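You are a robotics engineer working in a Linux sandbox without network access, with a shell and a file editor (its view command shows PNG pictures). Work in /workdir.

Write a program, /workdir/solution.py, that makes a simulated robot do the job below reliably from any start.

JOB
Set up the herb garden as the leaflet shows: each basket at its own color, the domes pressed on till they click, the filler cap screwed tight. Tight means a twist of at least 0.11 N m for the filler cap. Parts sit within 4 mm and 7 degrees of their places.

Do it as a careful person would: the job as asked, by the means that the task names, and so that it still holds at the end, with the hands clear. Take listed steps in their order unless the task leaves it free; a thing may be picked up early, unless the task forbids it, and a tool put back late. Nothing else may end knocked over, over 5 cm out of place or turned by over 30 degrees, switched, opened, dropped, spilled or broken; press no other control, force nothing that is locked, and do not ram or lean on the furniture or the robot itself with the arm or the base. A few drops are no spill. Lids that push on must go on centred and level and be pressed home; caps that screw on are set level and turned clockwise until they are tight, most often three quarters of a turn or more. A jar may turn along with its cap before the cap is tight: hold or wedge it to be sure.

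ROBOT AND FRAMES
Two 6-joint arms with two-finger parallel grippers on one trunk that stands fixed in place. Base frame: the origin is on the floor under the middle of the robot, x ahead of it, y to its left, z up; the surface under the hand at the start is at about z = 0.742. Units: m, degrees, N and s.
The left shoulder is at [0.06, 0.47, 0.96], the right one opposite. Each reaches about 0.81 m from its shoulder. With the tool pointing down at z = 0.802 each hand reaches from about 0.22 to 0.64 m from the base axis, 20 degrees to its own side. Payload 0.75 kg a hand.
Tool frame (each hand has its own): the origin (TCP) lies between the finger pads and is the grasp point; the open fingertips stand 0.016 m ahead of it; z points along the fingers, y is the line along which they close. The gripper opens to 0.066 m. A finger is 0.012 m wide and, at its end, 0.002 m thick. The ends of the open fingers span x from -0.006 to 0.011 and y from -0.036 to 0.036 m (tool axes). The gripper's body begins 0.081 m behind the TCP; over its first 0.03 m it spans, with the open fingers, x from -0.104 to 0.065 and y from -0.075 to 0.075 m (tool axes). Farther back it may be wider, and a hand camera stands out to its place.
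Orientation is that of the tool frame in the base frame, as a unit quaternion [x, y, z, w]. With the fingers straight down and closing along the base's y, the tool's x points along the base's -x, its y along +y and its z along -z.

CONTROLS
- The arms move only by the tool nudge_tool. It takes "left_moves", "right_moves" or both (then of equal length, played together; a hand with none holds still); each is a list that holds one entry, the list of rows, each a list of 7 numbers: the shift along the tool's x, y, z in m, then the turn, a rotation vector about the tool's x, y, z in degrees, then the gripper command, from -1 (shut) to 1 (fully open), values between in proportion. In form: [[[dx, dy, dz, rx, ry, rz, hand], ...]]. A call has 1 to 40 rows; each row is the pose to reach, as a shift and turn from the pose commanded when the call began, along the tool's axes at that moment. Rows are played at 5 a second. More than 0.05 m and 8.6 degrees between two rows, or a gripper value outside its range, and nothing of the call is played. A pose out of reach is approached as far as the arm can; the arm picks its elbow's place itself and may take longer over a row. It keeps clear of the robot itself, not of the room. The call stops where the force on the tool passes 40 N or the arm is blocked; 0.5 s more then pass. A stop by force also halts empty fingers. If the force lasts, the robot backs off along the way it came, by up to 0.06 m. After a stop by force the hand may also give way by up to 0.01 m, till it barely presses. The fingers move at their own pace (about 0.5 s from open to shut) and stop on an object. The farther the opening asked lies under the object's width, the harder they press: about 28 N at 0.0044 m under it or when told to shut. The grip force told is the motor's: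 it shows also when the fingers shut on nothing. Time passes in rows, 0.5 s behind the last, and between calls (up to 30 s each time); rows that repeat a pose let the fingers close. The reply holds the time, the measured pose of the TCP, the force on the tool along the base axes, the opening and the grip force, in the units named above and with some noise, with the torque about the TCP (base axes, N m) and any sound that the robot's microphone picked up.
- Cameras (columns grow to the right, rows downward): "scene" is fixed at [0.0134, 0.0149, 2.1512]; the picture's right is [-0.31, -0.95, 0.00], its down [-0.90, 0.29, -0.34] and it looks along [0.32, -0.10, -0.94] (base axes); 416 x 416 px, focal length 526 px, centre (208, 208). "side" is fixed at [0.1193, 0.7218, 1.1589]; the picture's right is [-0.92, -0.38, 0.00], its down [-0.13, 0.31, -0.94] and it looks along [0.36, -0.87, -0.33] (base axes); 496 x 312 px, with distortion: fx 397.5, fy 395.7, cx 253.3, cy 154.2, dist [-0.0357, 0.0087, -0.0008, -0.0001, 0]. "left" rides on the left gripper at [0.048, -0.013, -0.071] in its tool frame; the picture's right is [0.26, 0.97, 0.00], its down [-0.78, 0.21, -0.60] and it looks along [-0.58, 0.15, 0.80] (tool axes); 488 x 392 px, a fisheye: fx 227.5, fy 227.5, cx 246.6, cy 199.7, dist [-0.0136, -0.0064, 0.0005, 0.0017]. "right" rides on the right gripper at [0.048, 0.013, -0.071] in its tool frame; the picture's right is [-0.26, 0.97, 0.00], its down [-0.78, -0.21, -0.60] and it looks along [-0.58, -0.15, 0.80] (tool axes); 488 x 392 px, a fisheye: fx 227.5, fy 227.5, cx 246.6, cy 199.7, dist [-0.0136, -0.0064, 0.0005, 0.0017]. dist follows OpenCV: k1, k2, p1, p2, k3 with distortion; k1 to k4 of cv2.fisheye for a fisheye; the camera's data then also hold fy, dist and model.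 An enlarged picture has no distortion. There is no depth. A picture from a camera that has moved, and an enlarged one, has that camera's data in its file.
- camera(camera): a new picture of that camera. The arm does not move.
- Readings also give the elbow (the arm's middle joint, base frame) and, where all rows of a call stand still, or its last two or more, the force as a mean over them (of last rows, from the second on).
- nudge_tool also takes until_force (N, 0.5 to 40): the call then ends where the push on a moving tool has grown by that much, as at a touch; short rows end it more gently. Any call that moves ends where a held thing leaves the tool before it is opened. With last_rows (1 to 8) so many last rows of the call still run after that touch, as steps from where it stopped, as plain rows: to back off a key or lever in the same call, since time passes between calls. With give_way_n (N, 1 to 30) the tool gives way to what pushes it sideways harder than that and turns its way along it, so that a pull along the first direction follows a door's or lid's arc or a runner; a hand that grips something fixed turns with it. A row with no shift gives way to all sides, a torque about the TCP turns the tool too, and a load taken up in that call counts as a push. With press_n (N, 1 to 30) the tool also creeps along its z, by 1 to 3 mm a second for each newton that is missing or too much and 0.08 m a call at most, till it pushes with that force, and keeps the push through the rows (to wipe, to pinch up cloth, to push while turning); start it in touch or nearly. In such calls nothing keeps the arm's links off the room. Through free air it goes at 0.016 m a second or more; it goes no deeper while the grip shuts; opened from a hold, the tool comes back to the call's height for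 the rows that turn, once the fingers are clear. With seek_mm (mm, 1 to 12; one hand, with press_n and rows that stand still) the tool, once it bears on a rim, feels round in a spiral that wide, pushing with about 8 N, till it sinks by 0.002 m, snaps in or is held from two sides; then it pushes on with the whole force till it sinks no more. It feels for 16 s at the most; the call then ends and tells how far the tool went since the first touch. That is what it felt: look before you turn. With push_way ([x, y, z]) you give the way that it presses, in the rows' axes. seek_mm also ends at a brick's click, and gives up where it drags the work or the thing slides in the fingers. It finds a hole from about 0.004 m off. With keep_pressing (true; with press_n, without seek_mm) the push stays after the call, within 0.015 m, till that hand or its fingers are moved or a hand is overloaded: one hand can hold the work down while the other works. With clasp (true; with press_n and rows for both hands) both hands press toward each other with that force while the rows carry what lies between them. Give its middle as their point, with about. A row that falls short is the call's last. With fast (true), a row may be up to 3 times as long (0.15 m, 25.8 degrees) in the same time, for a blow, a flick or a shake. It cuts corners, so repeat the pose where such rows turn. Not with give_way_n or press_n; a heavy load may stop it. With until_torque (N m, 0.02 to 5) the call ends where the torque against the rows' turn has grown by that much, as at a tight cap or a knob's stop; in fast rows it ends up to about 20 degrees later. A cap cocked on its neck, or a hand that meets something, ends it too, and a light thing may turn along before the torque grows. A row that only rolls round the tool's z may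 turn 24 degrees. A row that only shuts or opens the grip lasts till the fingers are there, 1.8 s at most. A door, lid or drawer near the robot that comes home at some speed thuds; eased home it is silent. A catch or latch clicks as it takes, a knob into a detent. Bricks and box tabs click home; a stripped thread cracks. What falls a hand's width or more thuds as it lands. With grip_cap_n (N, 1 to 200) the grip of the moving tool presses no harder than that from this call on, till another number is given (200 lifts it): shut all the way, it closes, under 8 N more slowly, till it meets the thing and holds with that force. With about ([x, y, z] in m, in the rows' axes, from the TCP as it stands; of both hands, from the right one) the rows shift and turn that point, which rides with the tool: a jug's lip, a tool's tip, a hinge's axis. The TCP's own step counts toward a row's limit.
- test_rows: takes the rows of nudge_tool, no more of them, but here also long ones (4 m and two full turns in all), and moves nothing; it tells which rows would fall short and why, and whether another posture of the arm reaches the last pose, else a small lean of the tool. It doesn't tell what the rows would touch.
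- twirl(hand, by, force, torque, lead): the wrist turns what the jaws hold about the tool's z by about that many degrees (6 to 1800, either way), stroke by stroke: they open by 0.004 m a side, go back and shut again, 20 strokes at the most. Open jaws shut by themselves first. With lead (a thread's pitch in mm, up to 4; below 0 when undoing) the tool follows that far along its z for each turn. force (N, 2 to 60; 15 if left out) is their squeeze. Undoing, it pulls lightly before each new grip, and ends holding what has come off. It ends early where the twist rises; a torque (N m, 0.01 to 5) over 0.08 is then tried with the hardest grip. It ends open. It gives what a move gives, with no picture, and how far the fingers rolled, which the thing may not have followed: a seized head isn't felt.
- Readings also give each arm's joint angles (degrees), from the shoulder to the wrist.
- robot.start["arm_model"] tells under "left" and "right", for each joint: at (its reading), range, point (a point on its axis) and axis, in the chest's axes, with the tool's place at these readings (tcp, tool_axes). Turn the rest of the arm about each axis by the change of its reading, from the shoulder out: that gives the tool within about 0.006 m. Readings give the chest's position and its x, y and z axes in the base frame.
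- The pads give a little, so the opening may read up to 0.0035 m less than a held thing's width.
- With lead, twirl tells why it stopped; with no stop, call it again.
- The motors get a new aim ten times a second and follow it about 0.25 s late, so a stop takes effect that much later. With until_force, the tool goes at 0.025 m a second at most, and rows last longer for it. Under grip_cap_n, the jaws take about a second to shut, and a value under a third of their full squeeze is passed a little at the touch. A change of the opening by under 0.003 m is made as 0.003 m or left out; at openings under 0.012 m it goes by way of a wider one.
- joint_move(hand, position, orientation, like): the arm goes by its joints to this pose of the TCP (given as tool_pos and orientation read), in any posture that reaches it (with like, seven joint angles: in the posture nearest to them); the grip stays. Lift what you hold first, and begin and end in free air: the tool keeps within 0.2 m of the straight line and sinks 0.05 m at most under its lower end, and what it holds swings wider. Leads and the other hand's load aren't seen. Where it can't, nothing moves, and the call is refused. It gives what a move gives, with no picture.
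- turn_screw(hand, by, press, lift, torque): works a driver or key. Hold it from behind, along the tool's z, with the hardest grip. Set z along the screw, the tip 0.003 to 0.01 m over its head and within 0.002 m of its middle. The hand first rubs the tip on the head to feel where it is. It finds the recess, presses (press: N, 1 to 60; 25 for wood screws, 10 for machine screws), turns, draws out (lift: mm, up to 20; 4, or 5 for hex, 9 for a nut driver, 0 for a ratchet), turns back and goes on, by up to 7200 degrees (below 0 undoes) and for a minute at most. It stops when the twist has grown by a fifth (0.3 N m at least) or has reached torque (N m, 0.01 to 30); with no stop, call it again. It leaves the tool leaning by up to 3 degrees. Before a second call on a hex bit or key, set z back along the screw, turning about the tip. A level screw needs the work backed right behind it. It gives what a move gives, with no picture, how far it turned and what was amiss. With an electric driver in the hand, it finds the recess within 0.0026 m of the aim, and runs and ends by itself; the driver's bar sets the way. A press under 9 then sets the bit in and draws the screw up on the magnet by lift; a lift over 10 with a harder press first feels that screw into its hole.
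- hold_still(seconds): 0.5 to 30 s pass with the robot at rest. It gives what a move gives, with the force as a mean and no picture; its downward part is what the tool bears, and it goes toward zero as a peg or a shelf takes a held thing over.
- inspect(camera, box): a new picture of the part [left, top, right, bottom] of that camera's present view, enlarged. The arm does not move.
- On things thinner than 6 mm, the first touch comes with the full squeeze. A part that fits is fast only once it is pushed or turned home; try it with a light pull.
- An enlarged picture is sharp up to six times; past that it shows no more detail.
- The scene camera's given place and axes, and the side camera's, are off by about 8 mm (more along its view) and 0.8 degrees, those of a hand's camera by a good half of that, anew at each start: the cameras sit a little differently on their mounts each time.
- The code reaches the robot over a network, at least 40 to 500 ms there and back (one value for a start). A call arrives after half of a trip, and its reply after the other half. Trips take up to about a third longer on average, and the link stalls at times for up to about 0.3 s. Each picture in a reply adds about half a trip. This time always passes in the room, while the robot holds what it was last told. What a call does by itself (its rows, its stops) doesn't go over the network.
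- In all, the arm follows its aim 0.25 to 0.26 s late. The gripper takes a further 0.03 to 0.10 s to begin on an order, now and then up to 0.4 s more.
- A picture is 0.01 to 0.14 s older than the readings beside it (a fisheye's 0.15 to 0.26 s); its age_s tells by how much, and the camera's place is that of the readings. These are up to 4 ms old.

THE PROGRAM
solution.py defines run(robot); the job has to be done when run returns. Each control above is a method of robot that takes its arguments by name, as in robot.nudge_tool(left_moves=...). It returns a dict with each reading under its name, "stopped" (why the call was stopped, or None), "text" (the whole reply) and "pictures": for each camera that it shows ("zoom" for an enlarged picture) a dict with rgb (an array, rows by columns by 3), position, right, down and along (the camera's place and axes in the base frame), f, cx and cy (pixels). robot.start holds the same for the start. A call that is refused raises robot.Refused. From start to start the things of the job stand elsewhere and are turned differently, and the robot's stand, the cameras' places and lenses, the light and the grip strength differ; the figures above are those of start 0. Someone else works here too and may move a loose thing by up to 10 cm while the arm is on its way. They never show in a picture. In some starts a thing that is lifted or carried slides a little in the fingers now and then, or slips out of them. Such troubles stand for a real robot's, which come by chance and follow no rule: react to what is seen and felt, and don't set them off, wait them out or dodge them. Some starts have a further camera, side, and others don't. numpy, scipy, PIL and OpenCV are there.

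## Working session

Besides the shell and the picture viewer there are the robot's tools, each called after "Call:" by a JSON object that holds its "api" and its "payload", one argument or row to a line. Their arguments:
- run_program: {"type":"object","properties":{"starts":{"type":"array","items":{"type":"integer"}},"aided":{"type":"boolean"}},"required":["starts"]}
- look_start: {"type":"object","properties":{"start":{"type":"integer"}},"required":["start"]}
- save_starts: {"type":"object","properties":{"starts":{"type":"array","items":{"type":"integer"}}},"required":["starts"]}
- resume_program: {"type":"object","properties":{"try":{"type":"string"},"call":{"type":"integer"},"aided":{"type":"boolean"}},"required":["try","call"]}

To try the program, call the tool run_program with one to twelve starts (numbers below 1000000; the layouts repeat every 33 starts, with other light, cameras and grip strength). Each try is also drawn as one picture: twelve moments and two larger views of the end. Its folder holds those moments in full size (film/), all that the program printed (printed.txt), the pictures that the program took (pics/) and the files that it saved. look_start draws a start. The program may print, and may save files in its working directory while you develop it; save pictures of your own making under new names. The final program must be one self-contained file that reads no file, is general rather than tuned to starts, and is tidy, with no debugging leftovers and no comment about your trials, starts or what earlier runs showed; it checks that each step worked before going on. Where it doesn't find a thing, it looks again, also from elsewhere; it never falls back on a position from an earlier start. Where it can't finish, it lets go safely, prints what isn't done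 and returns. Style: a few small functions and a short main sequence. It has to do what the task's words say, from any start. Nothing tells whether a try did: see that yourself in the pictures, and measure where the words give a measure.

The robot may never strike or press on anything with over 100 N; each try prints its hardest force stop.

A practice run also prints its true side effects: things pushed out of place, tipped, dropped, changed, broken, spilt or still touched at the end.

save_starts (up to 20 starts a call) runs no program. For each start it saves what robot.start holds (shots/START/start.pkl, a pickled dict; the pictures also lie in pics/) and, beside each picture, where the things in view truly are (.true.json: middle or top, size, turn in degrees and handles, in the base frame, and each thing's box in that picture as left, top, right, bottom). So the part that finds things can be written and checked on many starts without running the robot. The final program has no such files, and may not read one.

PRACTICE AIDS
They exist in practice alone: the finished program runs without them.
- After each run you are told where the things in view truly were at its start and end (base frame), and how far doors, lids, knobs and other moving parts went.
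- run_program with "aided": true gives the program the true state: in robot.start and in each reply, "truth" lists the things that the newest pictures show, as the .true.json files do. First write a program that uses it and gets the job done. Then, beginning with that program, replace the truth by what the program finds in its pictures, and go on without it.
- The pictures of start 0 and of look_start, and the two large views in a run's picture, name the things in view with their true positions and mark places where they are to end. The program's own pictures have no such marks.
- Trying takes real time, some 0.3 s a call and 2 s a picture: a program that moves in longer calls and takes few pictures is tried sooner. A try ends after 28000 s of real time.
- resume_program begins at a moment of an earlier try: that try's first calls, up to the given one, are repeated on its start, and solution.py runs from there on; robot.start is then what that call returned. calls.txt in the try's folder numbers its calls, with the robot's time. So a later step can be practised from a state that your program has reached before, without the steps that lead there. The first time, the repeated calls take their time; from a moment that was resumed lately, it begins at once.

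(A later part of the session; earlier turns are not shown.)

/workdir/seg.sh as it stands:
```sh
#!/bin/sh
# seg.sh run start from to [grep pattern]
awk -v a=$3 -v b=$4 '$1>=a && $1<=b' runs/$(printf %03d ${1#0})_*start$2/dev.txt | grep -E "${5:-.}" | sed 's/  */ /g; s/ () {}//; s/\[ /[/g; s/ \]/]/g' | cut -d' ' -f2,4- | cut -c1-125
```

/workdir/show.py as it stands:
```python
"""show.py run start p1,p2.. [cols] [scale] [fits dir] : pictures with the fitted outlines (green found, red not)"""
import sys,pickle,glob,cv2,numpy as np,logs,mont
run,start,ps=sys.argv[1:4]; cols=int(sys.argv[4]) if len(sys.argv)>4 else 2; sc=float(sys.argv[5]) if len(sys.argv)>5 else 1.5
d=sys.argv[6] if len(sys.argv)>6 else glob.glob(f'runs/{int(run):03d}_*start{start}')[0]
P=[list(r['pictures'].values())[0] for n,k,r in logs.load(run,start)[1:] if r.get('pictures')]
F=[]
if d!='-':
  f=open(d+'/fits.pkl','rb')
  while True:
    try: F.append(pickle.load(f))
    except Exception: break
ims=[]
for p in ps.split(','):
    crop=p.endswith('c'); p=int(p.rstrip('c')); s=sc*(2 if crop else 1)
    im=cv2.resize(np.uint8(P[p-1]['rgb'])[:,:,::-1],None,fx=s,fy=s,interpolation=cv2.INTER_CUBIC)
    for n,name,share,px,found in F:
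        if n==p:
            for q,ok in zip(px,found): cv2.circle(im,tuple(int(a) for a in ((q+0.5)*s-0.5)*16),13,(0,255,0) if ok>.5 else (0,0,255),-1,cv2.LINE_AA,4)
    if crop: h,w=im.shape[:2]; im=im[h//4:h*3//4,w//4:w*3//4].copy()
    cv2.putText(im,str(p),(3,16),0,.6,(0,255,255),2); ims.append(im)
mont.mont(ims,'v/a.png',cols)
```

```bash
cd /workdir && cat src/e_parts.py src/d_fit.py src/dev.py
```

```text
# ---------------------------------------------------------------- the kit (mm; z up from each part's foot)

RIM, FLOOR, CRADLE, SOCKET, SOCKET_FLOOR = 67, 6, (-70, 24), (0, 67.5), 30
LIP, DECK_TOP, NECK, NECK_TOP = 6.5, 10.7, (100, 33), 19.7
HOLES = [(57 * k, -12) for k in range(-2, 3)]
FLANGE, LAMP_SOCKET = 36, (0, 46)


def tank_shape():
    s = Shape(box(-150, 150, -55, -51, 0, 65.4), box(-150, 150, 51, 55, 0, 65.4), box(-150, -146, -55, 55, 0, 65.4),
              box(146, 150, -55, 55, 0, 65.4), box(-150, 150, -55, 55, 0, FLOOR), box(-15.5, 15.5, 55, 80, 0, 65.7))
    s.frame(-150, 150, -55, 55, 65.4, (30, 14), gap=6)
    s.frame(-146.2, 146.2, -51.2, 51.2, 65.4, (10, 4), 1, gap=6)
    s.frame(-150, 150, -55, 55, 0.2, (20, 8), gap=6)
    s.frame(-11.4, 11.4, 59.2, 75.9, 65.7, (7, 6), 1, gap=1)
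    s.line((-15, 80, 65.7), (15, 80, 65.7), 6, Y)
    x, y = CRADLE
    for e in (-1, 1):
        s.line((e * 15.5, 57, 65.7), (e * 15.5, 80, 65.7), 5, e * X)
        s.line((e * 15.5, 80, 5), (e * 15.5, 80, 65), 5, e * X)
        s.line((x + e * 24, y - 17, 13.8), (x + e * 24, y + 17, 13.8), 4, e * X)
        for f in (-1, 1):
            s.line((x + e * 14, y + f * 19, 13.8), (x + e * 22, y + f * 19, 13.8), 2, f * Y)
    return s


def deck_shape():
    s = Shape(box(-150, 150, -55, 55, LIP, DECK_TOP), cone(12, DECK_TOP, 12, NECK_TOP, at=NECK),
              box(-145, 145, -50, 50, 0, LIP))
    s.frame(-150, 150, -55, 55, DECK_TOP, (30, 12), 1, gap=2)
    s.frame(-150, 150, -55, 55, LIP, (30, 12), 1, gap=2)
    for x, y in HOLES:
        s.circle(15.5, DECK_TOP, 16, x, y)
        s.frame(x - 22.1, x + 22.1, -52, -36.7, DECK_TOP + 0.2, (6, 3), -1, gap=1)
    s.circle(12, NECK_TOP, 12, *NECK)
    s.circle(9, NECK_TOP, 12, *NECK, step=1)
    s.block(-29.8, 29.8, 22, 34, 7, 30.8, 2.5, (4, 1, 1))
    return s


def basket_shape():
    s = Shape(cone(12.4, 0, 14.7, FLANGE), cone(21, FLANGE, 21, 39), cone(15.5, 39, 15.5, 50))
    for r, z, count in ((15.5, 50, 24), (13.4, 50, 24), (21, FLANGE, 32), (21, 39, 32), (12.4, 0.2, 24)):
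        s.circle(r, z, count)
    s.side((0, 0, 0), 12.4, (0, 0, FLANGE), 14.7, 8)
    s.side((0, 0, 39), 15.5, (0, 0, 50), 15.5, 3)
    return s


def sponge_shape():
    s = Shape(cone(9.1, 0, 11.9, 34), cone(11.9, 34, 11.8, 56))
    s.circle(11.8, 56, 24)
    s.circle(9.1, 0.1, 24)
    s.circle(3, 56.1, 6, step=1)
    s.side((0, 0, 0), 9.1, (0, 0, 34), 11.9, 10)
    s.side((0, 0, 34), 11.9, (0, 0, 56), 11.8, 7)
    return s


def dome_shape():
    s = Shape(cone(19.1, 0, 18.95, 21), cone(18.95, 21, 15.8, 28.3), cone(15.8, 28.3, 8.4, 31.5))
    s.circle(19.1, 0.1, 48)
    s.side((0, 0, 0), 19.1, (0, 0, 21), 18.95, 8)
    s.shoulder(8.3, 21.3, 10.5, 40)
    s.circle(16, 28.8, 40, step=-2)
    return s


def pump_shape():
    s = Shape(cone(5, 34, 5, 46))
    s.block(-19.9, 19.9, -14.9, 14.9, 0, 33.8, 2.5, (10, 8, 8))
    s.circle(5, 46, 14)
    s.circle(3.2, 46, 10, step=1)
    return s


def cap_shape():
    s = Shape(cone(16.5, 0, 16.2, 15.3, 4, 17))
    s.circle(16.5, 0.2, 40)
    s.circle(16.2, 15.3, 32)
    s.side((0, 0, 0), 16.5, (0, 0, 14), 16.5, 5)
    return s


def post_shape():
    s = Shape()
    s.block(-10.75, 10.75, -7.9, 7.9, -79.9, 79.9, 0.3, (8, 6, 24))
    return s


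def lamp_shape():
    s = Shape()
    s.block(-109.9, 109.9, -58.4, -8.2, 0.3, 18, 4, (30, 10, 2))
    s.block(-15.3, 15.3, -9, 36, 0.2, 17.9, 0.6, (0, 10, 0))
    s.block(-15.3, 15.3, 33.8, 58.4, 0, 30.6, 0.3, (8, 6, 6))
    for x in np.linspace(50, 90, 7):
        for e in (-1, 1):
            s.frame(e * x - 1, e * x + 1, -47.3, -19.3, 18.2, (1, 2), 1)
    return s


def leaflet_shape():
    s = Shape(Solid([(x, y, z) for x in (-210, 210) for y, z in ((0, 0), (0, 4), (150.5, 265), (150.5, 0))]))
    s.line((-210, 0, 3), (210, 0, 3), 30, -Y)
    s.line((-210, 150.5, 265), (210, 150.5, 265), 30, Y)
    for e in (-1, 1):
        s.line((e * 210, 0, 4), (e * 210, 150.5, 265), 20, e * X)
    return s


TIP, OPEN, SPARE = np.array([4.2, 0, 15]) * MM, 66 * MM, 10 * MM


@cache
def finger_shape(width):
    """Both fingers in the tool's frame, at an opening in mm."""
    s = Shape()
    for e in (-1, 1):
        def at(x, y, z):
            return np.array([x, e * (y + width / 2), z])
        tip = [at(x, y, 16.3) for x in (-0.6, 8.9) for y in (0, 1.7)]
        root = [at(x, y, z) for x, z in ((19.3, -38), (-26, -53), (19, -53)) for y in (6.3, 26.7)]
        bulge = [at(x, y, z) for x, z in ((19, -38), (27.5, -48), (27, -55), (-26, -53), (20, -82), (-20, -82))
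                 for y in (7, 27)]
        s.solids += [Solid(tip + root), Solid(bulge)]
        s.line(at(8, 0, 16.5), at(0.3, -0.2, 16.1), 8, Z, 1)
        s.line(at(-0.6, -0.2, 16), at(-25.1, 6.6, -51), 24, -X, 1)
        s.line(at(8.7, 1.66, 16.54), at(16.6, 20.5, -24.1), 20, e * Y, 1)
        s.line(at(11, 1.17, 5.7), at(19.3, 5.9, -37.6), 6, X)
        s.line(at(2.3, 1.9, -2), at(-16.8, 7.1, -55), 8, X)
    return s


@cache
def gripper_shape(width):
    """Fingers, rail, camera, side block and wrist."""
    return Shape(*finger_shape(width).solids, box(-25, 25, -75, 75, -105, -81), box(38, 65, -25, 25, -90, -67),
                 box(-104, -50, -24, 24, -150, -97), box(-34, 34, -40, 40, -220, -105))


def gripper_dots(width):
    return gripper_shape(round(min(width, OPEN) / MM)).dots


def turns(count):
    return [pose(turn=Z * 2 * np.pi * k / count) for k in range(count)]


@dataclass(eq=False)
class Grip:
    """A way to hold a part: the tool's pose in the part's frame."""
    T: np.ndarray
    width: float
    cost: float


def grips(point, width, headings=(0,), tilts=range(-40, 51, 10), cost=0):
    """Grips with the fingertips at a point, in mm. Tilted fingers reach a little past it."""
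    return [Grip(pose(np.array(point) * MM, Z * heading * DEG) @ pose(4 * MM * np.sin(tilt * DEG) * X, Y * (180 - tilt) * DEG)
                 @ pose(-TIP), width * MM, cost) for heading in headings for tilt in tilts]


class Kind:
    """What is known of a sort of part: alike are the turns that leave it the same; its weight and the squeeze
    that it bears are in N. Its feet are the points that go into its seat, by depth and with so much play, in mm.
    On its way in, its leading edge dips by lean degrees, along x and y; a part that goes over its seat dips the other
    edge. rests are the turns in degrees with which it can lie on the table, the usual one first. Soft parts give in a grip."""

    def __init__(self, shape, alike, ways=(), weight=0, squeeze=28, soft=False, depth=0, play=1, feet=(0 * X,),
                 lean=(0, 0), rests=(0 * X,)):
        self.shape, self.alike, self.round = shape, np.array(alike), len(alike) > 4
        self.weight, self.squeeze, self.soft, self.lean = weight, squeeze, soft, np.r_[lean, 0] * DEG
        self.depth, self.play, self.feet = depth * MM, play * MM, np.array(feet) * MM
        self.grips = [grip for grip in ways if shape.distance(apply(grip.T, gripper_dots(grip.width + SPARE))).min() > MM]
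        self.rests = [self.lying(turn * DEG) for turn in rests]
        self.middle = (shape.corners().max(0) + shape.corners().min(0)) / 2

    def lying(self, turn):
        """The part's pose on the table after this turn."""
        return pose(-Z * apply(pose(turn=turn), self.shape.corners())[:, 2].min(), turn)


ROUND, FAR = turns(24), range(20, 61, 5)
LEAFLET, TANK = Kind(leaflet_shape(), turns(1)), Kind(tank_shape(), turns(1))
PUMP = Kind(pump_shape(), turns(2), grips((0, 0, 24), 40, (90,)) + grips((0, 0, 24), 30)
            + grips((0, 0, 38), 10, range(0, 180, 30), (0, 10, 20), 3)
            + grips((0, 0, 41), 10, range(0, 180, 30), FAR, 4), weight=0.6, depth=8,
            feet=((-20, 0, 0), (20, 0, 0)), lean=(4, 5), rests=(0 * X, 90 * X, 90 * Y))
DECK = Kind(deck_shape(), turns(1), grips((0, 28, 19), 12, (0, 180)) + grips((0, 27, 19), 59.6, (90, -90), cost=8),
            weight=2.2, depth=LIP, play=0.9, feet=((-145, 0, 0), (145, 0, 0), (0, -50, 0), (0, 50, 0)), lean=(0.7, 2.5))
CAP = Kind(cap_shape(), ROUND, grips((0, 0, 8), 33), squeeze=18, depth=3, rests=(0 * X, 90 * X))
BASKET = Kind(basket_shape(), ROUND, grips((0, 0, 45), 31) + grips((0, 0, 46), 31, tilts=FAR, cost=2),
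              squeeze=15, depth=FLANGE, play=2, rests=(0 * X, 76.6 * X))
SPONGE = Kind(sponge_shape(), ROUND, grips((0, 0, 47), 23.6) + grips((-2, 0, 51), 23.6, tilts=FAR, cost=3),
              squeeze=6, soft=True, depth=47, play=2.5, rests=(0 * X, 86 * X))
DOME = Kind(dome_shape(), ROUND, grips((0, 0, 14), 38) + grips((-1, 0, 17), 38, tilts=FAR, cost=3),
            squeeze=8, soft=True, depth=11, play=1.2, lean=(-10, -10), rests=(0 * X, 90 * X))
POST = Kind(post_shape(), [T @ U for T in turns(2) for U in (pose(), pose(turn=X * np.pi))],
            grips((0, 0, 20), 22, (90,), range(-130, -29, 10)) + grips((0, 0, 20), 16, (0,), range(-130, -29, 10), 1)
            + grips((0, 0, 55), 22, (90,), (-50, -40), 12) + grips((0, 0, 55), 16, (0,), (-50, -40), 12),
            weight=0.6, depth=36, play=0.7, feet=((-11, 0, -80), (11, 0, -80)), lean=(7, 9), rests=(90 * X, 90 * Y))
LAMP = Kind(lamp_shape(), turns(1), grips((0, 5, 8), 30.6, (90, -90)) + grips((0, 16, 8), 30.6, (90, -90), cost=1)
            + grips((0, 3, 12), 30.6, (90,), FAR, 3) + grips((0, 7, 14), 30.6, (90,), FAR, 4)
            + grips((30, -33.3, 8), 50, (0, 180), cost=3) + grips((-30, -33.3, 8), 50, (0, 180), cost=3),
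            weight=1.5, depth=26, play=0.7, feet=((-11, 46, 0), (11, 46, 0)), lean=(-6, -8))


# ---------------------------------------------------------------- fitting outlines

def twist(T):
    return np.r_[T[:3, 3], rotvec(T)]


def moved(T, step):
    """The pose T after a small shift and turn along its own axes."""
    return T @ pose(step[:3], step[3:])


def carry(T):
    """Takes a small shift and turn in T's axes into those of the frame that T is given in."""
    A = np.zeros((6, 6))
    A[:3, :3] = A[3:, 3:] = T[:3, :3]
    A[:3, 3:] = np.cross(T[:3, 3], T[:3, :3].T).T
    return A


def spread(mm, degrees):
    """Covariance of a pose from its standard deviations."""
    return np.diag(np.r_[np.broadcast_to(mm, 3) * MM, np.broadcast_to(degrees, 3) * DEG] ** 2)


def slopes(view, points, normals, T):
    """How far each edge point moves along its normal, in pixels, for each small change of T."""
    local = apply(T, points)
    shifts = view.project(local[:, None] + 1e-5 * T[:3, :3].T) - view.project(local)[:, None]
    linear = (shifts * normals[:, None]).sum(2) / 1e-5
    return np.hstack([linear, np.cross(points, linear)])


def search(view, edges, T, cov):
    """The pose within the spread cov around T at which most edge points lie on a colour step."""
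    edges = edges[::len(edges) // 150 + 1]
    pixels, normals = view.outline(edges, T)
    root = np.linalg.cholesky(cov + 1e-14 * np.eye(6))
    J = slopes(view, edges[:, :3], normals, T) @ root
    reach = int(np.clip(3.5 * np.linalg.norm(J, axis=1).max() + 3, 4, 70))
    offsets, strengths = view.steps(pixels, normals, edges[:, 9], reach)
    marks = np.sqrt(np.clip((strengths - 0.5) / 4, 0, 1)).astype(np.float32)
    _, sizes, axes = np.linalg.svd(J / np.sqrt(len(J)), full_matrices=False)
    rows, rng = np.arange(len(edges)), np.random.default_rng(0)
    best, width, count = np.zeros((1, 6)), np.inf, 3000
    for blur in np.maximum(sizes[0] / np.array([5, 8, 14, 25, 50]), 0.7):
        soft = np.minimum(cv2.GaussianBlur(marks, (0, 1), 2 * blur) * 5 * blur, 1)
        soft = soft - 0.5 * np.minimum(cv2.GaussianBlur(marks, (0, 1), 8 * blur) * 5 * blur, 1)
        noise = rng.standard_normal((count, len(sizes))) * np.minimum(width / (sizes + 1e-9), 1.2 if count > 1500 else 0.4)
        tries = np.vstack([best, best[rng.integers(len(best), size=count)] + noise @ axes])
        columns = np.clip((2 * tries @ J.T + marks.shape[1] / 2).astype(int), 0, marks.shape[1] - 1)
        scores = soft[rows, columns].mean(1) - 0.004 * (tries ** 2).sum(1)
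        best, width, count = tries[np.argsort(-scores)[:30]], blur, 1000
    return moved(T, root @ best[0])


def stretches(pixels, normals):
    """How much of the outline each edge point stands for; edges that fall together count once."""
    gaps = pixels - pixels[:, None]
    in_line = (np.abs((gaps * normals[:, None]).sum(2)) < 1.5) & (np.abs(normals @ normals.T) > 0.9)
    return 1 / (in_line * np.exp(-(gaps ** 2).sum(2) / 128)).sum(1)


class Fit:
    """Pose T of a part in a camera, found from a guess with the spread cov.

    share is the part of its outline that was found, and merit ranks fits of one part in one picture. info is the
    inverse covariance that the picture alone gives, pull the step from T to the picture's own best pose, times info.
    """

    def __init__(self, view, frame, edges_at, guess, cov):
        self.view, self.frame, self.T = view, frame, guess
        self.share, self.merit, self.count, self.middle = 0.0, -np.inf, 0, np.zeros(3)
        edges = edges_at(guess)
        if len(edges) < 8:
            return
        T, prior = search(view, edges, guess, cov), np.linalg.inv(cov + 1e-14 * np.eye(6))
        for reach in (3, 2, 1.2):
            edges = edges_at(T)
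            if len(edges) < 8:
                return
            pixels, normals = view.outline(edges, T)
            J = slopes(view, edges[:, :3], normals, T)
            grain = np.hypot(0.45, 0.2 * MM * np.linalg.norm(J[:, :3], axis=1))
            offsets, strengths = view.steps(pixels, normals, edges[:, 9], 3 * reach * grain.max())
            rows, step = np.arange(len(edges)), np.zeros(6)
            for _ in range(3):
                gaps = (offsets - (J @ step)[:, None]) / grain[:, None]
                pick = (np.minimum(strengths, 7) * np.exp(-0.25 * (gaps / reach) ** 2)).argmax(1)
                gap, clear = gaps[rows, pick], np.clip(strengths[rows, pick] - 0.5, 0, 1)
                weights = clear / (1 + (gap / reach) ** 2) ** 2 / grain ** 2 * min(0.5, 40 / len(edges))
                info, pull = J.T @ (J * weights[:, None]), J.T @ (weights * offsets[rows, pick])
                step = np.linalg.solve(info + prior, pull + prior @ twist(inv(T) @ guess))
            T = moved(T, step)
        self.T, self.info, self.pull, self.count = T, info, pull - info @ step, len(edges)
        self.pixels, self.middle, self.found = pixels, edges[:, :3].mean(0), clear * (np.abs(gap) < 2)
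        lengths = stretches(pixels, normals) * np.where(np.abs(edges[:, 9]) > 1, self.found + 0.01, 1)
        hits = np.sqrt(np.clip((strengths[rows, pick] - 0.5) / 4, 1e-6, 1)) * np.exp(-(gap / 1.7) ** 2)
        self.share, self.merit = self.found @ lengths / lengths.sum(), np.log(hits @ lengths / np.sqrt(lengths.sum()) + 1e-9)


def wide_fit(view, frame, edges_at, cov, tries):
    """The best fit from several starts within a spread that is too wide for one; a far one has less merit."""
    def worth(fit):
        off = twist(inv(guess) @ fit.T)
        return fit.merit - 0.05 * np.sqrt(off @ np.linalg.solve(cov, off))
    guess = inv(view.T) @ frame.T
    edges = edges_at(guess)
    fits = [Fit(view, frame, lambda T: edges[::len(edges) // 300 + 1], moved(guess, step * (k > 0)), cov)
            for k, step in enumerate(np.random.default_rng(0).multivariate_normal(np.zeros(6), cov * tries / 40, tries))]
    fit = Fit(view, frame, edges_at, max(fits, key=worth).T, cov / 16)
    fit.merit = worth(fit)
    return fit


import pickle as _pickle, time as _time
np.set_printoptions(precision=2, suppress=True, linewidth=220)
_LOG = open('dev.txt', 'w', buffering=1); _NOW = {'t': 0, 'n': 0, 'p': 0}
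def log(*a): print('%4d %4.0f p%d' % (_NOW['n'], _NOW['t'], _NOW['p']), *a, file=_LOG)
class Recorder:
    """dev only: logs every call and reply"""
    def __init__(self, robot):
        self._r = robot; self.start = robot.start; self.Refused = robot.Refused
        self._f = open('log.pkl', 'wb')
        _pickle.dump(('start', {}, robot.start), self._f)
    def __getattr__(self, name):
        def call(**kw):
            r = getattr(self._r, name)(**kw)
            _NOW['n'] += 1; _NOW['t'] = r.get('t', _NOW['t']); _NOW['p'] += bool(r.get('pictures')); _NOW['r'] = r
            if r.get('truth'): _NOW['truth'] = r['truth']
            _pickle.dump((name, kw, r), self._f); self._f.flush()
            if not r.get('pictures'):
                for l in r['text'].split('\n'):
                    if l and not l.startswith(('t:', 'left_', 'right_', 'chest', 'left joints', 'right joints')): log('   TEXT', l)
            return r
        return call
_U6 = np.array([MM] * 3 + [DEG] * 3); _FITS = open('fits.pkl', 'wb')
def _wrap(owner, name, after):
    f = owner[name] if isinstance(owner, dict) else getattr(owner, name)
    def g(*a, **k):
        r = f(*a, **k); after(r, *a, **k); return r
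    owner.__setitem__(name, g) if isinstance(owner, dict) else setattr(owner, name, g)
_accept = Bench.accept
def _acc(bench, r, *a):
    name = getattr(r.frame, 'name', '-')
    if r.count:
        log('   fit', r.view.camera.name, name, '%.2f' % r.share, r.count, 'm %.2f' % r.merit, (twist(inv(r.frame.T) @ r.view.T @ r.T) / _U6).round(1))
        _pickle.dump((r.view.number, name, r.share, r.pixels, r.found), _FITS); _FITS.flush()
    return _accept(bench, r, *a)
Bench.accept = _acc
_wrap(View, '__init__', lambda r, v, *a: setattr(v, 'number', _NOW['p']))
_wrap(Arm, 'line', lambda r, arm, T, *a, **k: log('   line', arm.name, 'miss', (arm.tool.T - T)[:3, 3] / MM, rotvec(arm.tool.T @ inv(T)) / DEG, 'F', _NOW['r'][arm.name + '_wrist_force'], 'w %.1f' % (arm.width / MM), k.get('push', a)))
_wrap(globals(), 'travel', lambda r, b, arm, T: log('   travel', arm.name, T[:3, 3], 'miss', (arm.tool.T - T)[:3, 3] / MM, 'q', (arm.joints.read / DEG).round()))
_wrap(globals(), 'plan', lambda r, b, part, goal: log('PLAN', part.name, part.T[:2, 3], r[0].name, 'tilt %.0f' % (np.arctan2(-(part.T @ r[2])[2, 0], -(part.T @ r[2])[2, 2]) / DEG), 'width', r[1].width, 'stop', None if r[3] is None else r[3][:2, 3]))
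_wrap(globals(), 'bring', lambda r, b, arm, seat: _NOW.update(seat=seat))
_wrap(globals(), 'lower', lambda r, b, arm, P, *a: log(' LOWER %.0f' % ((apply(P[-1], arm.load.kind.feet) - apply(_NOW['seat'].T, arm.load.kind.feet))[:, 2].mean() / MM), 'beside %.1f above %.1f' % (r[0] / MM, misfit(arm.load, _NOW['seat'].T)[1] / MM), (twist(inv(_NOW['seat'].T) @ arm.load.T) / _U6).round(1), a))
_wrap(globals(), 'install', lambda r, b, part, seat: r and log('PLACED', part.name, (twist(inv(seat.T) @ part.T) / _U6).round(1)))
_wrap(Trouble, '__init__', lambda r, t, *a: log('TROUBLE', *a))
_wrap(Arm, 'follow', lambda r, arm, *a, **k: k.get('push') == 4 and log('   twist %.2f F' % arm.torque, _NOW['r'][arm.name + '_wrist_force'], 'z %.1f w %.1f' % (arm.tool.T[2, 3] / MM, arm.width / MM)))
_wrap(globals(), 'stroke', lambda r, arm, cap, *a: log(' STROKE', np.int32(r), (twist(cap.local) / _U6).round(1)))
_wrap(globals(), 'sink', lambda r, b, arm, seat: log(' FALL %.1f' % (r / MM), 'room %.1f' % (b.hand_room(arm.tool.T, arm.width, [(seat.holder.kind.shape, seat.holder.T)]) / MM)))
_wrap(globals(), 'label_colours', lambda r, b: log('LABELS', r))
_wrap(globals(), 'find_again', lambda r, b, part, *a: log('FOUND', part.name, getattr(part.parent, 'name', 'table'), part.middle, part.T[2, :3]))
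_wrap(Arm, 'grip', lambda r, arm, *a: log('   grip', a, 'w %.1f' % (arm.width / MM), _NOW['r'][arm.name + '_grasp_force']))
def _state(r, b, *a):
    for arm in b.arms: log('ARM', arm.name, arm.joints.zero / DEG, np.sqrt(np.diag(b.belief.cov)[arm.joints.slot]) / DEG, twist(inv(arm.foot) @ arm.shoulder.T) / _U6)
    log('table', twist(b.table.T) / _U6, 'missing', [p.name for p in b.parts if not p.parent])
    _pickle.dump([(p.name, p.T if p.parent else None) for p in b.parts], open('found.pkl', 'wb'))
_wrap(globals(), 'look_around', _state)
_OBS = open('obs.pkl', 'wb'); _ob = Bench.observe
def _observe(b, view, part):
    d = dict(p=view.number, part=b.parts.index(part), name=part.name, cam=view.camera.name, held=any(a.load is part for a in b.arms), doubt=b.doubt(view, part), jolt=part.jolt(), guess=inv(view.T) @ part.T,
             width=([round(a.width / MM) for a in b.arms if a.camera is view.camera] + [66])[0], local=view.camera.local.copy())
    ok = _ob(b, view, part); d.update(ok=ok, poses=[np.float32(inv(view.T) @ p.T) if p.located else None for p in b.parts], camT=view.T); _pickle.dump(d, _OBS); _OBS.flush(); return ok
Bench.observe = _observe
import copy as _copy
_STATES = open('states.pkl', 'wb')
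def _save(b):
    F = b.belief.frames; plain = lambda o: {k: _copy.deepcopy(v) for k, v in vars(o).items() if isinstance(v, (np.ndarray, float, int))}
    _pickle.dump((_NOW['n'], dict(frames=[(F.index(f.parent) if f.parent else None, plain(f)) for f in F], cov=b.belief.cov,
                 arms=[plain(a) for a in b.arms], top=np.packbits(b.top), clutter=np.packbits(b.clutter))), _STATES); _STATES.flush()
def _load(robot, folder, call):
    start = robot.start; robot.start = _pickle.load(open(folder + '/log.pkl', 'rb'))[2]
    b = Bench(robot); F = b.belief.frames; f = open(folder + '/states.pkl', 'rb'); n = -1
    while n != call: n, s = _pickle.load(f)
    for fr, (p, d) in zip(F, s['frames']): vars(fr).update(d); fr.parent = None if p is None else F[p]
    for a, d in zip(b.arms, s['arms']): vars(a).update({k: v for k, v in d.items() if k == 'command' or np.shape(v) == np.shape(getattr(a, k, None))})
    b.belief.cov = s['cov']; b.top = np.unpackbits(s['top']).reshape(b.top.shape)
    b.clutter = np.unpackbits(s.get('clutter', 0 * s['top'])).reshape(b.top.shape) > 0
    return b
_attempt0 = attempt
def attempt(work, bench, *a):
    _save(bench); log('STEP', a[0].name); return _attempt0(work, bench, *a)
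_run = run
def run(robot):
    t = _time.process_time()
    try: _run(Recorder(robot))
    finally: log('END cpu %.0f' % (_time.process_time() - t))
```

```bash
cd /workdir && python3 shw.py 1 2 42:109:149 && ./seg.sh 042 109 372 400 | cut -c1-220 | head -80
```

```text
372 p147 grip (0.0295,) w 29.7 0.0
374 p148 fit right tank 0.91 58 m 1.10 [0.1 -0.1 -0. 0. 0. -0.]
374 p148 fit right deck 1.00 104 m 1.78 [0.2 -0.2 -0. -0. -0. -0.]
374 p148 fit right orange basket 0.81 94 m 1.30 [0.2 -0.1 0.2 0. 0. 0.]
374 p148 fit right purple basket 0.69 35 m 0.59 [0. 0.1 0. -0. 0. -0.]
374 p148 fit right filler cap 1.00 42 m 1.04 [-0.1 -0.1 -0.1 0. 0. 0.]
374 p148 fit right sponge 0.98 36 m 1.21 [-0.4 0.3 -0.6 0.2 -0.4 -0.]
374 p148 PLACED sponge [1. -0.3 -0.5 -0. -0.4 -0.2]
374 p148 STEP dome
374 p148 PLAN dome [0.44 0.16] left tilt 20 width 0.038 stop None
375 p148 travel right [0.21 -0.58 1.08] miss [-0.92 0.64 -0.14] q [-36. -33. 116. 0. 97. -2.]
376 p148 travel left [0.44 0.16 0.81] miss [0.09 2.1 -1.04] q [-45. 33. 94. 22. 47. -73.]
377 p149 fit left dome 0.55 102 m 0.40 [-1. 0.1 0.1 0. 0. -0.]
377 p149 TROUBLE it is not where it was
380 p149 travel left [0.21 0.58 1.08] miss [0.82 2.45 -0.89] q [37. -32. 116. -2. 97. 4.]
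382 p151 fit scene tank 1.00 116 m 1.64 [0.1 -0.6 -0.4 -0. -0.1 -0.]
382 p151 fit scene deck 0.97 228 m 2.02 [-0.1 0.3 -0.1 -0.1 0. 0.]
392 p160 travel right [0.41 -0.1 0.89] miss [-0.53 0.19 -1.59] q [37. 24. 99. 41. 41. -78.]
393 p161 fit right tank 0.97 23 m 0.99 [-0.3 -0.3 0. 0. -0. 0.1]
393 p161 fit right deck 0.91 88 m 1.72 [-0. 0.3 -0.1 0. -0.1 -0.1]
393 p161 fit right blue basket 0.81 15 m 0.69 [-0.1 0. 0. 0. 0. -0.]
393 p161 fit right green basket 0.75 35 m 0.82 [0.1 0.1 -0.2 -0. 0.1 -0.]
393 p161 fit right yellow basket 0.76 77 m 1.22 [0.1 0.1 0.1 0. 0. -0.]
393 p161 fit right sponge 1.00 20 m 1.13 [-0.1 0. -0.1 0. 0. -0.]
393 p161 fit right dome 0.53 102 m 0.17 [0.6 -0.4 3.9 0.2 3.5 -0.]
393 p161 fit right sponge 0.88 36 m 1.13 [0.1 -0.1 1.5 0.2 0. -0.]
394 p161 travel right [0.37 -0.09 0.89] miss [1.33 0.42 -0.1] q [51. 17. 110. 0. 19. -0.]
395 p162 fit right tank 0.98 48 m 1.32 [-0.4 0.4 0.2 -0.2 0. -0.]
395 p162 fit right deck 0.84 102 m 1.79 [0.1 -0.1 -0.1 0. -0.1 0.1]
395 p162 fit right blue basket 0.86 76 m 1.37 [-0.1 -0.1 0.1 0. -0. -0.]
395 p162 fit right green basket 0.86 36 m 0.89 [0.1 -0. -0.2 0. 0.1 0.]
395 p162 fit right yellow basket 0.74 75 m 1.18 [0.2 -0.1 -0. 0. 0.1 0.]
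395 p162 fit right sponge 0.97 36 m 1.30 [-0.1 0.2 0.1 0.2 0.1 0.]
395 p162 fit right dome 0.62 94 m 0.55 [0.8 -2.2 -1.1 1.6 5.9 0.]
395 p162 fit right sponge 0.98 36 m 1.22 [0. 0.2 0. 0.1 -0. -0.]
396 p162 travel right [0.35 -0.05 0.89] miss [-0.26 -0.7 -0.87] q [64. 23. 99. -41. 41. 76.]
397 p163 fit right tank 0.95 38 m 1.53 [-0. 0.5 0.5 -0. 0.1 -0.1]
397 p163 fit right deck 0.73 136 m 1.78 [-0. -0.2 -0.2 0. -0.1 0.1]
397 p163 fit right blue basket 0.86 77 m 1.28 [-0.1 -0.2 -0.2 0.1 -0. -0.]
397 p163 fit right green basket 0.89 36 m 0.93 [-0. -0.2 -0.2 0.1 0. 0.]
397 p163 fit right orange basket 0.83 12 m 0.35 [-0.1 0.2 -0.1 -0. -0. 0.]
397 p163 fit right purple basket 0.81 79 m 1.14 [-0.1 0.1 0. -0. -0.1 0.]
397 p163 fit right yellow basket 0.79 77 m 1.24 [-0. -0.2 -0.2 0.1 -0. 0.]
397 p163 fit right filler cap 0.88 52 m 0.89 [0.1 -0. 0.3 0. 0. -0.]
397 p163 fit right sponge 0.96 36 m 1.23 [0.2 -0. -0.1 0.1 -0.2 -0.]
397 p163 fit right dome 0.57 77 m 0.25 [-1.4 -1.3 -3.5 3.1 1.9 -0.]
397 p163 fit right sponge 0.98 36 m 1.24 [0.4 0.2 -0.2 0.3 -0.4 -0.]
397 p163 fit right sponge 0.96 36 m 1.23 [0.1 -0.1 -0.1 -0.1 -0. 0.]
398 p163 travel right [0.21 -0.58 1.08] miss [1.91 -3.01 0.64] q [-36. -32. 116. 0. 97. -3.]
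399 p163 travel left [0.41 0.19 0.82] miss [-0.31 -1.5 2.3] q [-38. 22. 112. -3. 27. 4.]
```

View /workdir/v/a.png

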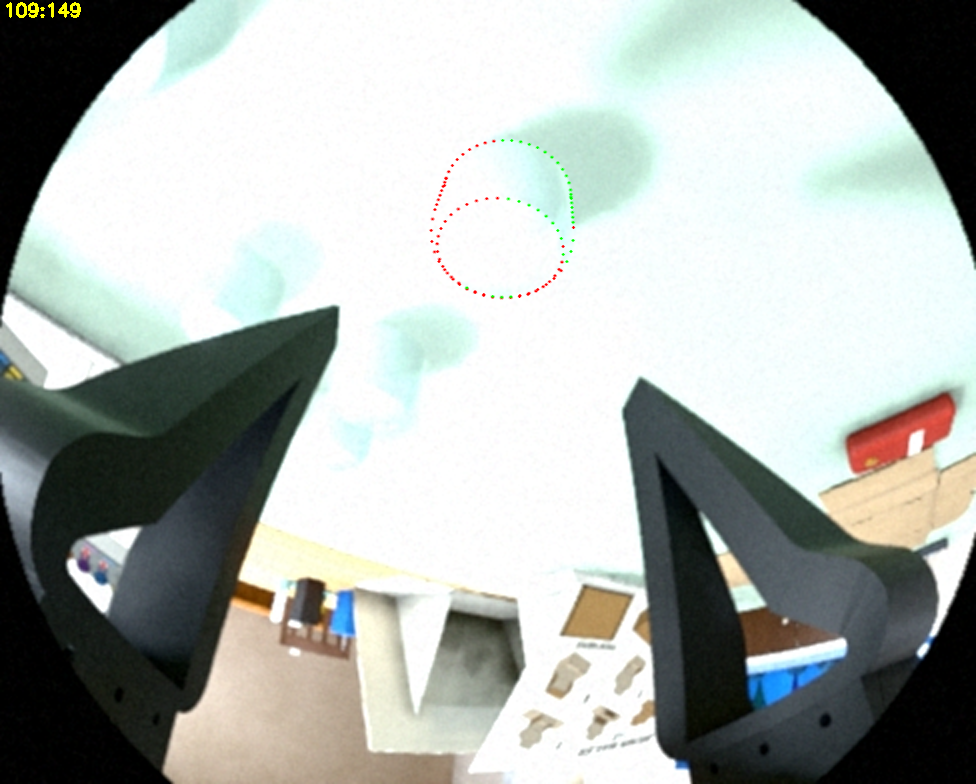

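```bash
cd /workdir && cat src/c_view.py src/h_map.py && cat shw.py st.py logs.py | head -120
```

```text
# ---------------------------------------------------------------- pictures

def contrast(slope):
    return np.sqrt(slope.mean(-1) ** 2 + 2 * slope.var(-1))


class View:
    """A picture with its lens and the camera's pose as the robot gives it."""

    def __init__(self, picture, camera, whole=None):
        self.rgb = np.asarray(picture['rgb'], np.float32)
        self.size = np.array(self.rgb.shape[1::-1])
        self.f = np.array([picture['f'], picture.get('fy', picture['f'])])
        self.centre = np.array([picture['cx'], picture['cy']]) - 0.5
        self.fisheye = picture['dist'] if picture.get('model') == 'fisheye' else None
        axes = np.column_stack([picture['right'], picture['down'], picture['along']])
        self.given = pose(picture['position'], Rotation.from_matrix(axes).as_matrix())
        self.camera, self.aim = camera, inv((whole or self).given) @ self.given

    @property
    def T(self):
        return self.camera.T @ self.aim

    def pixels(self, points):
        """Pixels of points in the base frame."""
        return self.project(apply(inv(self.T), points))

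    def project(self, points):
        """Pixels of points in the camera's frame."""
        flat, depth = points[..., :2], points[..., 2:]
        if self.fisheye is None:
            return self.centre + self.f * flat / np.maximum(depth, 1e-3)
        r = np.hypot(flat[..., :1], flat[..., 1:]) + 1e-12
        angle = np.arctan2(r, depth)
        return self.centre + self.f * flat * (self.bend(angle) * angle / r)

    def bend(self, angle):
        k, square = self.fisheye, np.minimum(angle, 1.4) ** 2
        return 1 + square * (k[0] + square * (k[1] + square * (k[2] + square * k[3])))

    def rays(self, pixels):
        flat = (np.asarray(pixels, float) - self.centre) / self.f
        if self.fisheye is None:
            return unit(np.concatenate([flat, np.ones_like(flat[..., :1])], -1))
        angle = r = np.linalg.norm(flat, axis=-1, keepdims=True) + 1e-12
        for _ in range(4):
            angle = r / self.bend(angle)
        return np.concatenate([flat / r * np.sin(angle), np.cos(angle)], -1)

    def shows(self, pixels, border=3):
        inside = ((pixels > border) & (pixels < self.size - 1 - border)).all(-1)
        if self.fisheye is not None:
            inside &= np.linalg.norm(pixels - self.centre, axis=-1) < 0.49 * self.size[0] - border
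        return inside

    def margin(self, points):
        """How far inside the picture these points of the base frame lie, in pixels."""
        pixels = self.pixels(points)
        return np.minimum(pixels, self.size - pixels).min()

    def around(self, point, radius):
        """Middle and half side of a square in the picture that holds all within the radius of a point."""
        return self.pixels(point), self.f[0] * radius / np.linalg.norm(point - self.T[:3, 3])

    def sample(self, pixels, image=None):
        image = self.rgb if image is None else image
        grid = np.asarray(pixels, np.float32).reshape(len(pixels), -1, 2)
        values = cv2.remap(image, grid, None, cv2.INTER_LINEAR, borderMode=cv2.BORDER_REPLICATE)
        return values.reshape(np.shape(pixels)[:-1] + image.shape[2:])

    def outline(self, edges, T):
        """Pixels and outward normals of edge points of a part whose pose in the camera is T."""
        points = apply(T, edges[:, :3])
        pixels = self.project(points)
        along = unit(self.project(points + 1e-4 * edges[:, 3:6] @ T[:3, :3].T) - pixels)
        outward = self.project(points + 1e-4 * edges[:, 6:9] @ T[:3, :3].T) - pixels
        normals = along[:, ::-1] * (1, -1)
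        return pixels, normals * np.where((normals * outward).sum(1) < 0, -1, 1)[:, None]

    @cached_property
    def grain(self):
        width, height = self.size // 6
        sizes = contrast(np.diff(cv2.blur(self.rgb, (2, 3))[height:-height, width:-width], axis=1))
        return np.percentile(sizes[sizes > 0], 30) if sizes.any() else 1

    def steps(self, pixels, normals, signs, reach):
        """Offsets and strengths of the colour steps along each normal, a row for each point.
        At a strength of 1 a step can just be told from the picture's grain."""
        offsets = np.arange(-np.ceil(reach) - 1.5, np.ceil(reach) + 1.6, 0.5)
        line = pixels[:, None] + offsets[:, None] * normals[:, None]
        along = (normals[:, ::-1] * (1, -1))[:, None]
        colours = sum(self.sample(line + k * along) for k in (-1, 0, 1)) / 3
        colours = ndimage.gaussian_filter1d(colours, 0.8, axis=1, mode='nearest')
        slope = colours[:, 2:] - colours[:, :-2]
        light, size = slope.mean(2), contrast(slope)
        before, here, after = size[:, :-2], size[:, 1:-1], size[:, 2:]
        peak = (here > before) & (here >= after) & (light[:, 1:-1] * signs[:, None] >= 0)
        shift = 0.25 * (after - before) / np.maximum(2 * here - before - after, 1e-6)
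        strength = np.where(peak, here / (0.006 * (colours[:, 2:-2].mean(2) + 40) + 2.5 * self.grain), 0)
        return offsets[2:-2] + np.clip(shift, -0.5, 0.5), strength


# ---------------------------------------------------------------- finding things by colour

# Red and blue against green, and brightness, as logarithms against the table's colour: means, then spreads.
COLOURS = {'table': (0, 0, -0.05, 0.025, 0.022, 0.35), 'white': (0.09, 0.085, 0.1, 0.028, 0.028, 0.35),
           'grey': (0.075, 0.12, -0.15, 0.045, 0.045, 0.28), 'clear': (-0.018, 0.068, 0.1, 0.025, 0.024, 0.25),
           'dark': (-0.04, 0.16, -1.2, 0.11, 0.1, 0.35), 'brown': (0.41, -0.3, -1.2, 0.12, 0.2, 0.4),
           'green': (-1.2, -0.65, -0.6, 0.4, 0.22, 0.5), 'yellow': (0.28, -1.4, -0.2, 0.08, 0.4, 0.5),
           'blue': (-1.0, 0.45, -0.5, 0.35, 0.15, 0.5), 'purple': (0.87, 1.15, -1.5, 0.3, 0.35, 0.7),
           'orange': (0.76, -1.15, -0.6, 0.14, 0.35, 0.5), 'shade': (-0.07, -0.03, -0.8, 0.08, 0.06, 0.25)}
CELL, CORNER, CELLS = 2 * MM, np.array([0.1, -0.85]), np.array([500, 800])
BASE_PLATE = Shape(box(-200, 180, -620, 620, 773, 835), *(cone(102, 835, 102, 910, at=(60, y)) for y in (-470, 470)))
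PARKED_ARM = Shape(*gripper_shape(66).solids, box(-50, 340, -45, 45, -245, -130))


def colours_of(rgb, table):
    """For each colour's name, the pixels that may have that colour."""
    light = np.log(rgb + 8) - np.log(table + 8)
    values = np.stack([light[..., 0] - light[..., 1], light[..., 2] - light[..., 1], light[..., 1]], -1)
    costs = np.array([(((values - c[:3]) / c[3:]) ** 2).sum(-1) for c in np.float32(list(COLOURS.values()))])
    return {name: (cost < costs.min(0) + 3) & (cost <= costs[0]) & (cost < 14) for name, cost in zip(COLOURS, costs)}


def covers(region, points):
    cells = np.clip(np.int32((points[..., :2] - CORNER) / CELL), 0, CELLS - 1)
    return region[cells[..., 0], cells[..., 1]] > 0


def hull(region):
    """The convex outline round the large pieces of a region, filled."""
    region = cv2.morphologyEx(np.uint8(region), cv2.MORPH_OPEN, np.ones((7, 7)))
    pieces = cv2.findContours(region, cv2.RETR_EXTERNAL, cv2.CHAIN_APPROX_SIMPLE)[0]
    pieces = [piece for piece in pieces if cv2.contourArea(piece) >= 0.15 * max(map(cv2.contourArea, pieces))]
    return cv2.fillConvexPoly(0 * region, cv2.convexHull(np.vstack(pieces)), 1) if pieces else region


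class TableMap:
    """Pictures of one camera, thrown onto the table's plane and sorted by colour. top is what surely is
    the table's top; ground takes in its shaded borders too."""

    def __init__(self, views, bench):
        self.bench, table, camera = bench, bench.table, views[0].camera
        self.eye = apply(inv(table.T), views[0].T[:3, 3])
        flat = CORNER + CELL * np.indices(CELLS).transpose(1, 2, 0)
        points = apply(table.T, np.dstack([flat, 0 * flat[..., 0]]))
        rgb, self.seen = np.zeros(points.shape, np.float32), np.zeros(CELLS, bool)
        for view in views:
            pixels = view.pixels(points)
            shown = view.shows(pixels, 1)
            rgb[shown], self.seen = view.sample(pixels)[shown], self.seen | shown
        if camera.parent:
            local = apply(inv(camera.parent.T), points[self.seen])
            self.seen[self.seen] = ~camera.fingers.hides(local, camera.local[:3, 3], 1.5 * MM)
        self.seen &= ~self.shadows([(BASE_PLATE, pose())] + [(PARKED_ARM, arm.home) for arm in bench.arms if not camera.parent])
        rgb = cv2.GaussianBlur(rgb, (0, 0), 0.8)
        middle = self.seen & (np.abs(flat - (0.47, 0)) < (0.2, 0.45)).all(2) & ~self.shadows(bench.things())
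        middle = middle if middle.sum() > 500 else self.seen
        top = middle & (rgb[..., 1] >= np.percentile(rgb[middle, 1], 30))
        for _ in range(2):
            self.colours = colours_of(rgb, np.median(rgb[top] / rgb[top, 1:2], 0) * np.median(rgb[top, 1]))
            top = self.colours['table'] & middle
        self.bare = self.seen & (self.colours['table'] | self.colours['shade'])
        self.top = hull(self.seen & self.colours['table'])
        self.ground = hull(self.top | self.bare & cv2.dilate(self.top, np.ones((51, 51))))

    def cells(self, points):
        """Where points above the table appear in the map."""
        scale = self.eye[2] / np.maximum(self.eye[2] - points[..., 2:], 0.02)
        return (self.eye[:2] + scale * (points[..., :2] - self.eye[:2]) - CORNER) / CELL

    def shadow(self, shape, T, low=(0, 0), size=CELLS):
        mask = np.zeros(size, np.uint8)
        for solid in shape.solids:
            corners = (self.cells(apply(T, solid.corners)) - low)[:, ::-1]
            cv2.fillConvexPoly(mask, cv2.convexHull(np.int32(8 * corners)), 1, shift=3)
        return mask > 0

    def shadows(self, things):
        return np.any([self.shadow(shape, inv(self.bench.table.T) @ T) for shape, T in things], 0)

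    def match(self, shape, T, marks, reach):
        """How well the part's shadow fits the marks near the pose T, and the pose where it fits best."""
        cells = self.cells(apply(T, shape.corners()))
        low, size = np.int32(cells.min(0)) - 4, np.int32(np.ptp(cells, axis=0)) + 10
        inside = np.float32(self.shadow(shape, T, low, size))
        ring = cv2.dilate(inside, np.ones((7, 7))) - inside
        window = cv2.warpAffine(marks, np.float32([[1, 0, reach - low[1]], [0, 1, reach - low[0]]]),
                                tuple(size[::-1] + 2 * reach))
        scores = (cv2.matchTemplate(window, inside / inside.sum(), cv2.TM_CCORR)
                  - cv2.matchTemplate(np.maximum(window, 0), ring / ring.sum(), cv2.TM_CCORR))
        step = np.array(np.unravel_index(scores.argmax(), scores.shape)) - reach
        return scores.max(), pose(np.r_[step * CELL, 0]) @ T

    def candidates(self, part):
        """Scores and poses on the table at which the part may be, the best first. Once lost, it may have toppled."""
        free = (self.seen & ~self.shadows(self.bench.things())) * cv2.dilate(self.ground, np.ones((15, 15)))
        free, own = cv2.erode(free, np.ones((3, 3))), self.colours[part.colour]
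        marks = np.float32(free * np.select([own, self.bare], [1, -0.2 if part.colour == 'clear' else -0.7], -0.2))
        blobs = cv2.morphologyEx(free * own, cv2.MORPH_CLOSE, np.ones((3, 3)))
        _, _, stats, middles = cv2.connectedComponentsWithStats(cv2.morphologyEx(blobs, cv2.MORPH_OPEN, np.ones((3, 3))))
        shape, rests, found = part.kind.shape, part.kind.rests[:1 if part.lost_at is None else None], []
        area = self.shadow(shape, pose((0.45, 0, 0)) @ rests[0]).sum()
        for stat, middle in zip(stats[1:], middles[1:]):
            if 0.25 * area < stat[4] < 10 * area:
                reach = int(max(stat[2:4]) / 3 + 4)
                for rest in rests:
                    upright = part.kind.round and abs(rest[2, 2]) > 0.9
                    tries = [self.match(shape, self.centred(shape, T @ rest, middle[::-1]), marks, reach)
                             for T in turns(1 if upright else 48)]
                    for i, (score, T) in enumerate(tries):
                        if score >= max(0.15, tries[i - 1][0], tries[(i + 1) % len(tries)][0]):
                            found.append(self.match(shape, T, marks, reach))
        return sorted([(score, T) for score, T in found if self.likely(part.kind, T)], key=lambda pair: -pair[0])

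    def likely(self, kind, T):
        """All things stand on the table; the leaflet faces its reader, and the parts lie within reach."""
        middle = apply(T, kind.middle)
        near = any(np.linalg.norm(middle[:2] - arm.foot[:2, 3]) < 0.8 for arm in self.bench.arms)
        return covers(self.ground, middle) and (T[0, 1] > 0.5 if kind is LEAFLET else near)

    def centred(self, shape, T, cell):
        for _ in range(4):
            cells = self.cells(apply(T, shape.corners()))
            T = pose(np.r_[0.9 * CELL * (cell - (cells.max(0) + cells.min(0)) / 2), 0]) @ T
        return T
"""shw.py cols scale run:start:p[c],p.. ... : like show.py over several tries"""
import sys,subprocess,cv2,mont,os
cols,sc=int(sys.argv[1]),sys.argv[2]; ims=[]
import pickle,glob,numpy as np,logs
for a in sys.argv[3:]:
    run,start,ps=a.split(':'); d=glob.glob(f'runs/{int(run):03d}_*start{start}')[0]
    P=[list(r['pictures'].values())[0] for n,k,r in logs.load(run,start)[1:] if r.get('pictures')]
    F=[]; f=open(d+'/fits.pkl','rb')
    while True:
        try: F.append(pickle.load(f))
        except Exception: break
    for p in ps.split(','):
        crop='c' in p; raw='r' in p; p=int(p.rstrip('cr')); s=float(sc)*(2 if crop else 1)
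        im=cv2.resize(np.uint8(P[p-1]['rgb'])[:,:,::-1],None,fx=s,fy=s,interpolation=cv2.INTER_CUBIC)
        for n,name,share,px,found in F:
            if n==p and not raw:
                for q,ok in zip(px,found): cv2.circle(im,tuple(int(a) for a in ((q+0.5)*s-0.5)*16),13,(0,255,0) if ok>.5 else (0,0,255),-1,cv2.LINE_AA,4)
        if crop: h,w=im.shape[:2]; u=int(float(os.environ.get('UP',0.1))*h); im=im[h//4-u:h*3//4-u,w//4:w*3//4].copy()
        cv2.putText(im,f'{start}:{p}',(3,16),0,.6,(0,255,255),2); ims.append(im)
    del P
mont.mont(ims,'v/a.png',cols)
"""state(run,start,call) -> bench as saved at that call"""
from mock import *
import logs
def state(run,start,call):
    d=glob.glob(f'/workdir/runs/{int(run):03d}_*start{start}')[0]
    class R:
        class Refused(Exception): pass
        start=pickle.load(open(d+'/log.pkl','rb'))[2]
    b=Bench(R); F=b.belief.frames; f=open(d+'/states.pkl','rb'); n=-1
    while n<call: n,s=pickle.load(f)
    for fr,(p,dd) in zip(F,s['frames']): vars(fr).update(dd); fr.parent=None if p is None else F[p]
    for a,dd in zip(b.arms,s['arms']): vars(a).update({k:v for k,v in dd.items() if k=='command' or np.shape(v)==np.shape(getattr(a,k,None))})
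    b.belief.cov=s['cov']; b.top=np.unpackbits(s['top']).reshape(b.top.shape); b.clutter=np.unpackbits(s['clutter']).reshape(b.top.shape)>0
    return b
import pickle, glob
def load(run,start='*'):
    d=glob.glob(f'/workdir/runs/{int(run):03d}_*start{start}')[0]
    out=[]
    with open(d+'/log.pkl','rb') as f:
        while True:
            try: out.append(pickle.load(f))
            except Exception: break
    return out
def pics(L):
    """(note, kw, picture, last readings, truth)"""
    out=[]; note=(None,{}); last=L[0][2]
    for n,kw,r in L[1:]:
        if n.startswith('note:'): note=(n[5:],kw); continue
        if 'left_tool_pos' in r: last=r
        for p in r.get('pictures',{}).values(): out.append((note[0],note[1],p,last,r.get('truth')))
    return out
```

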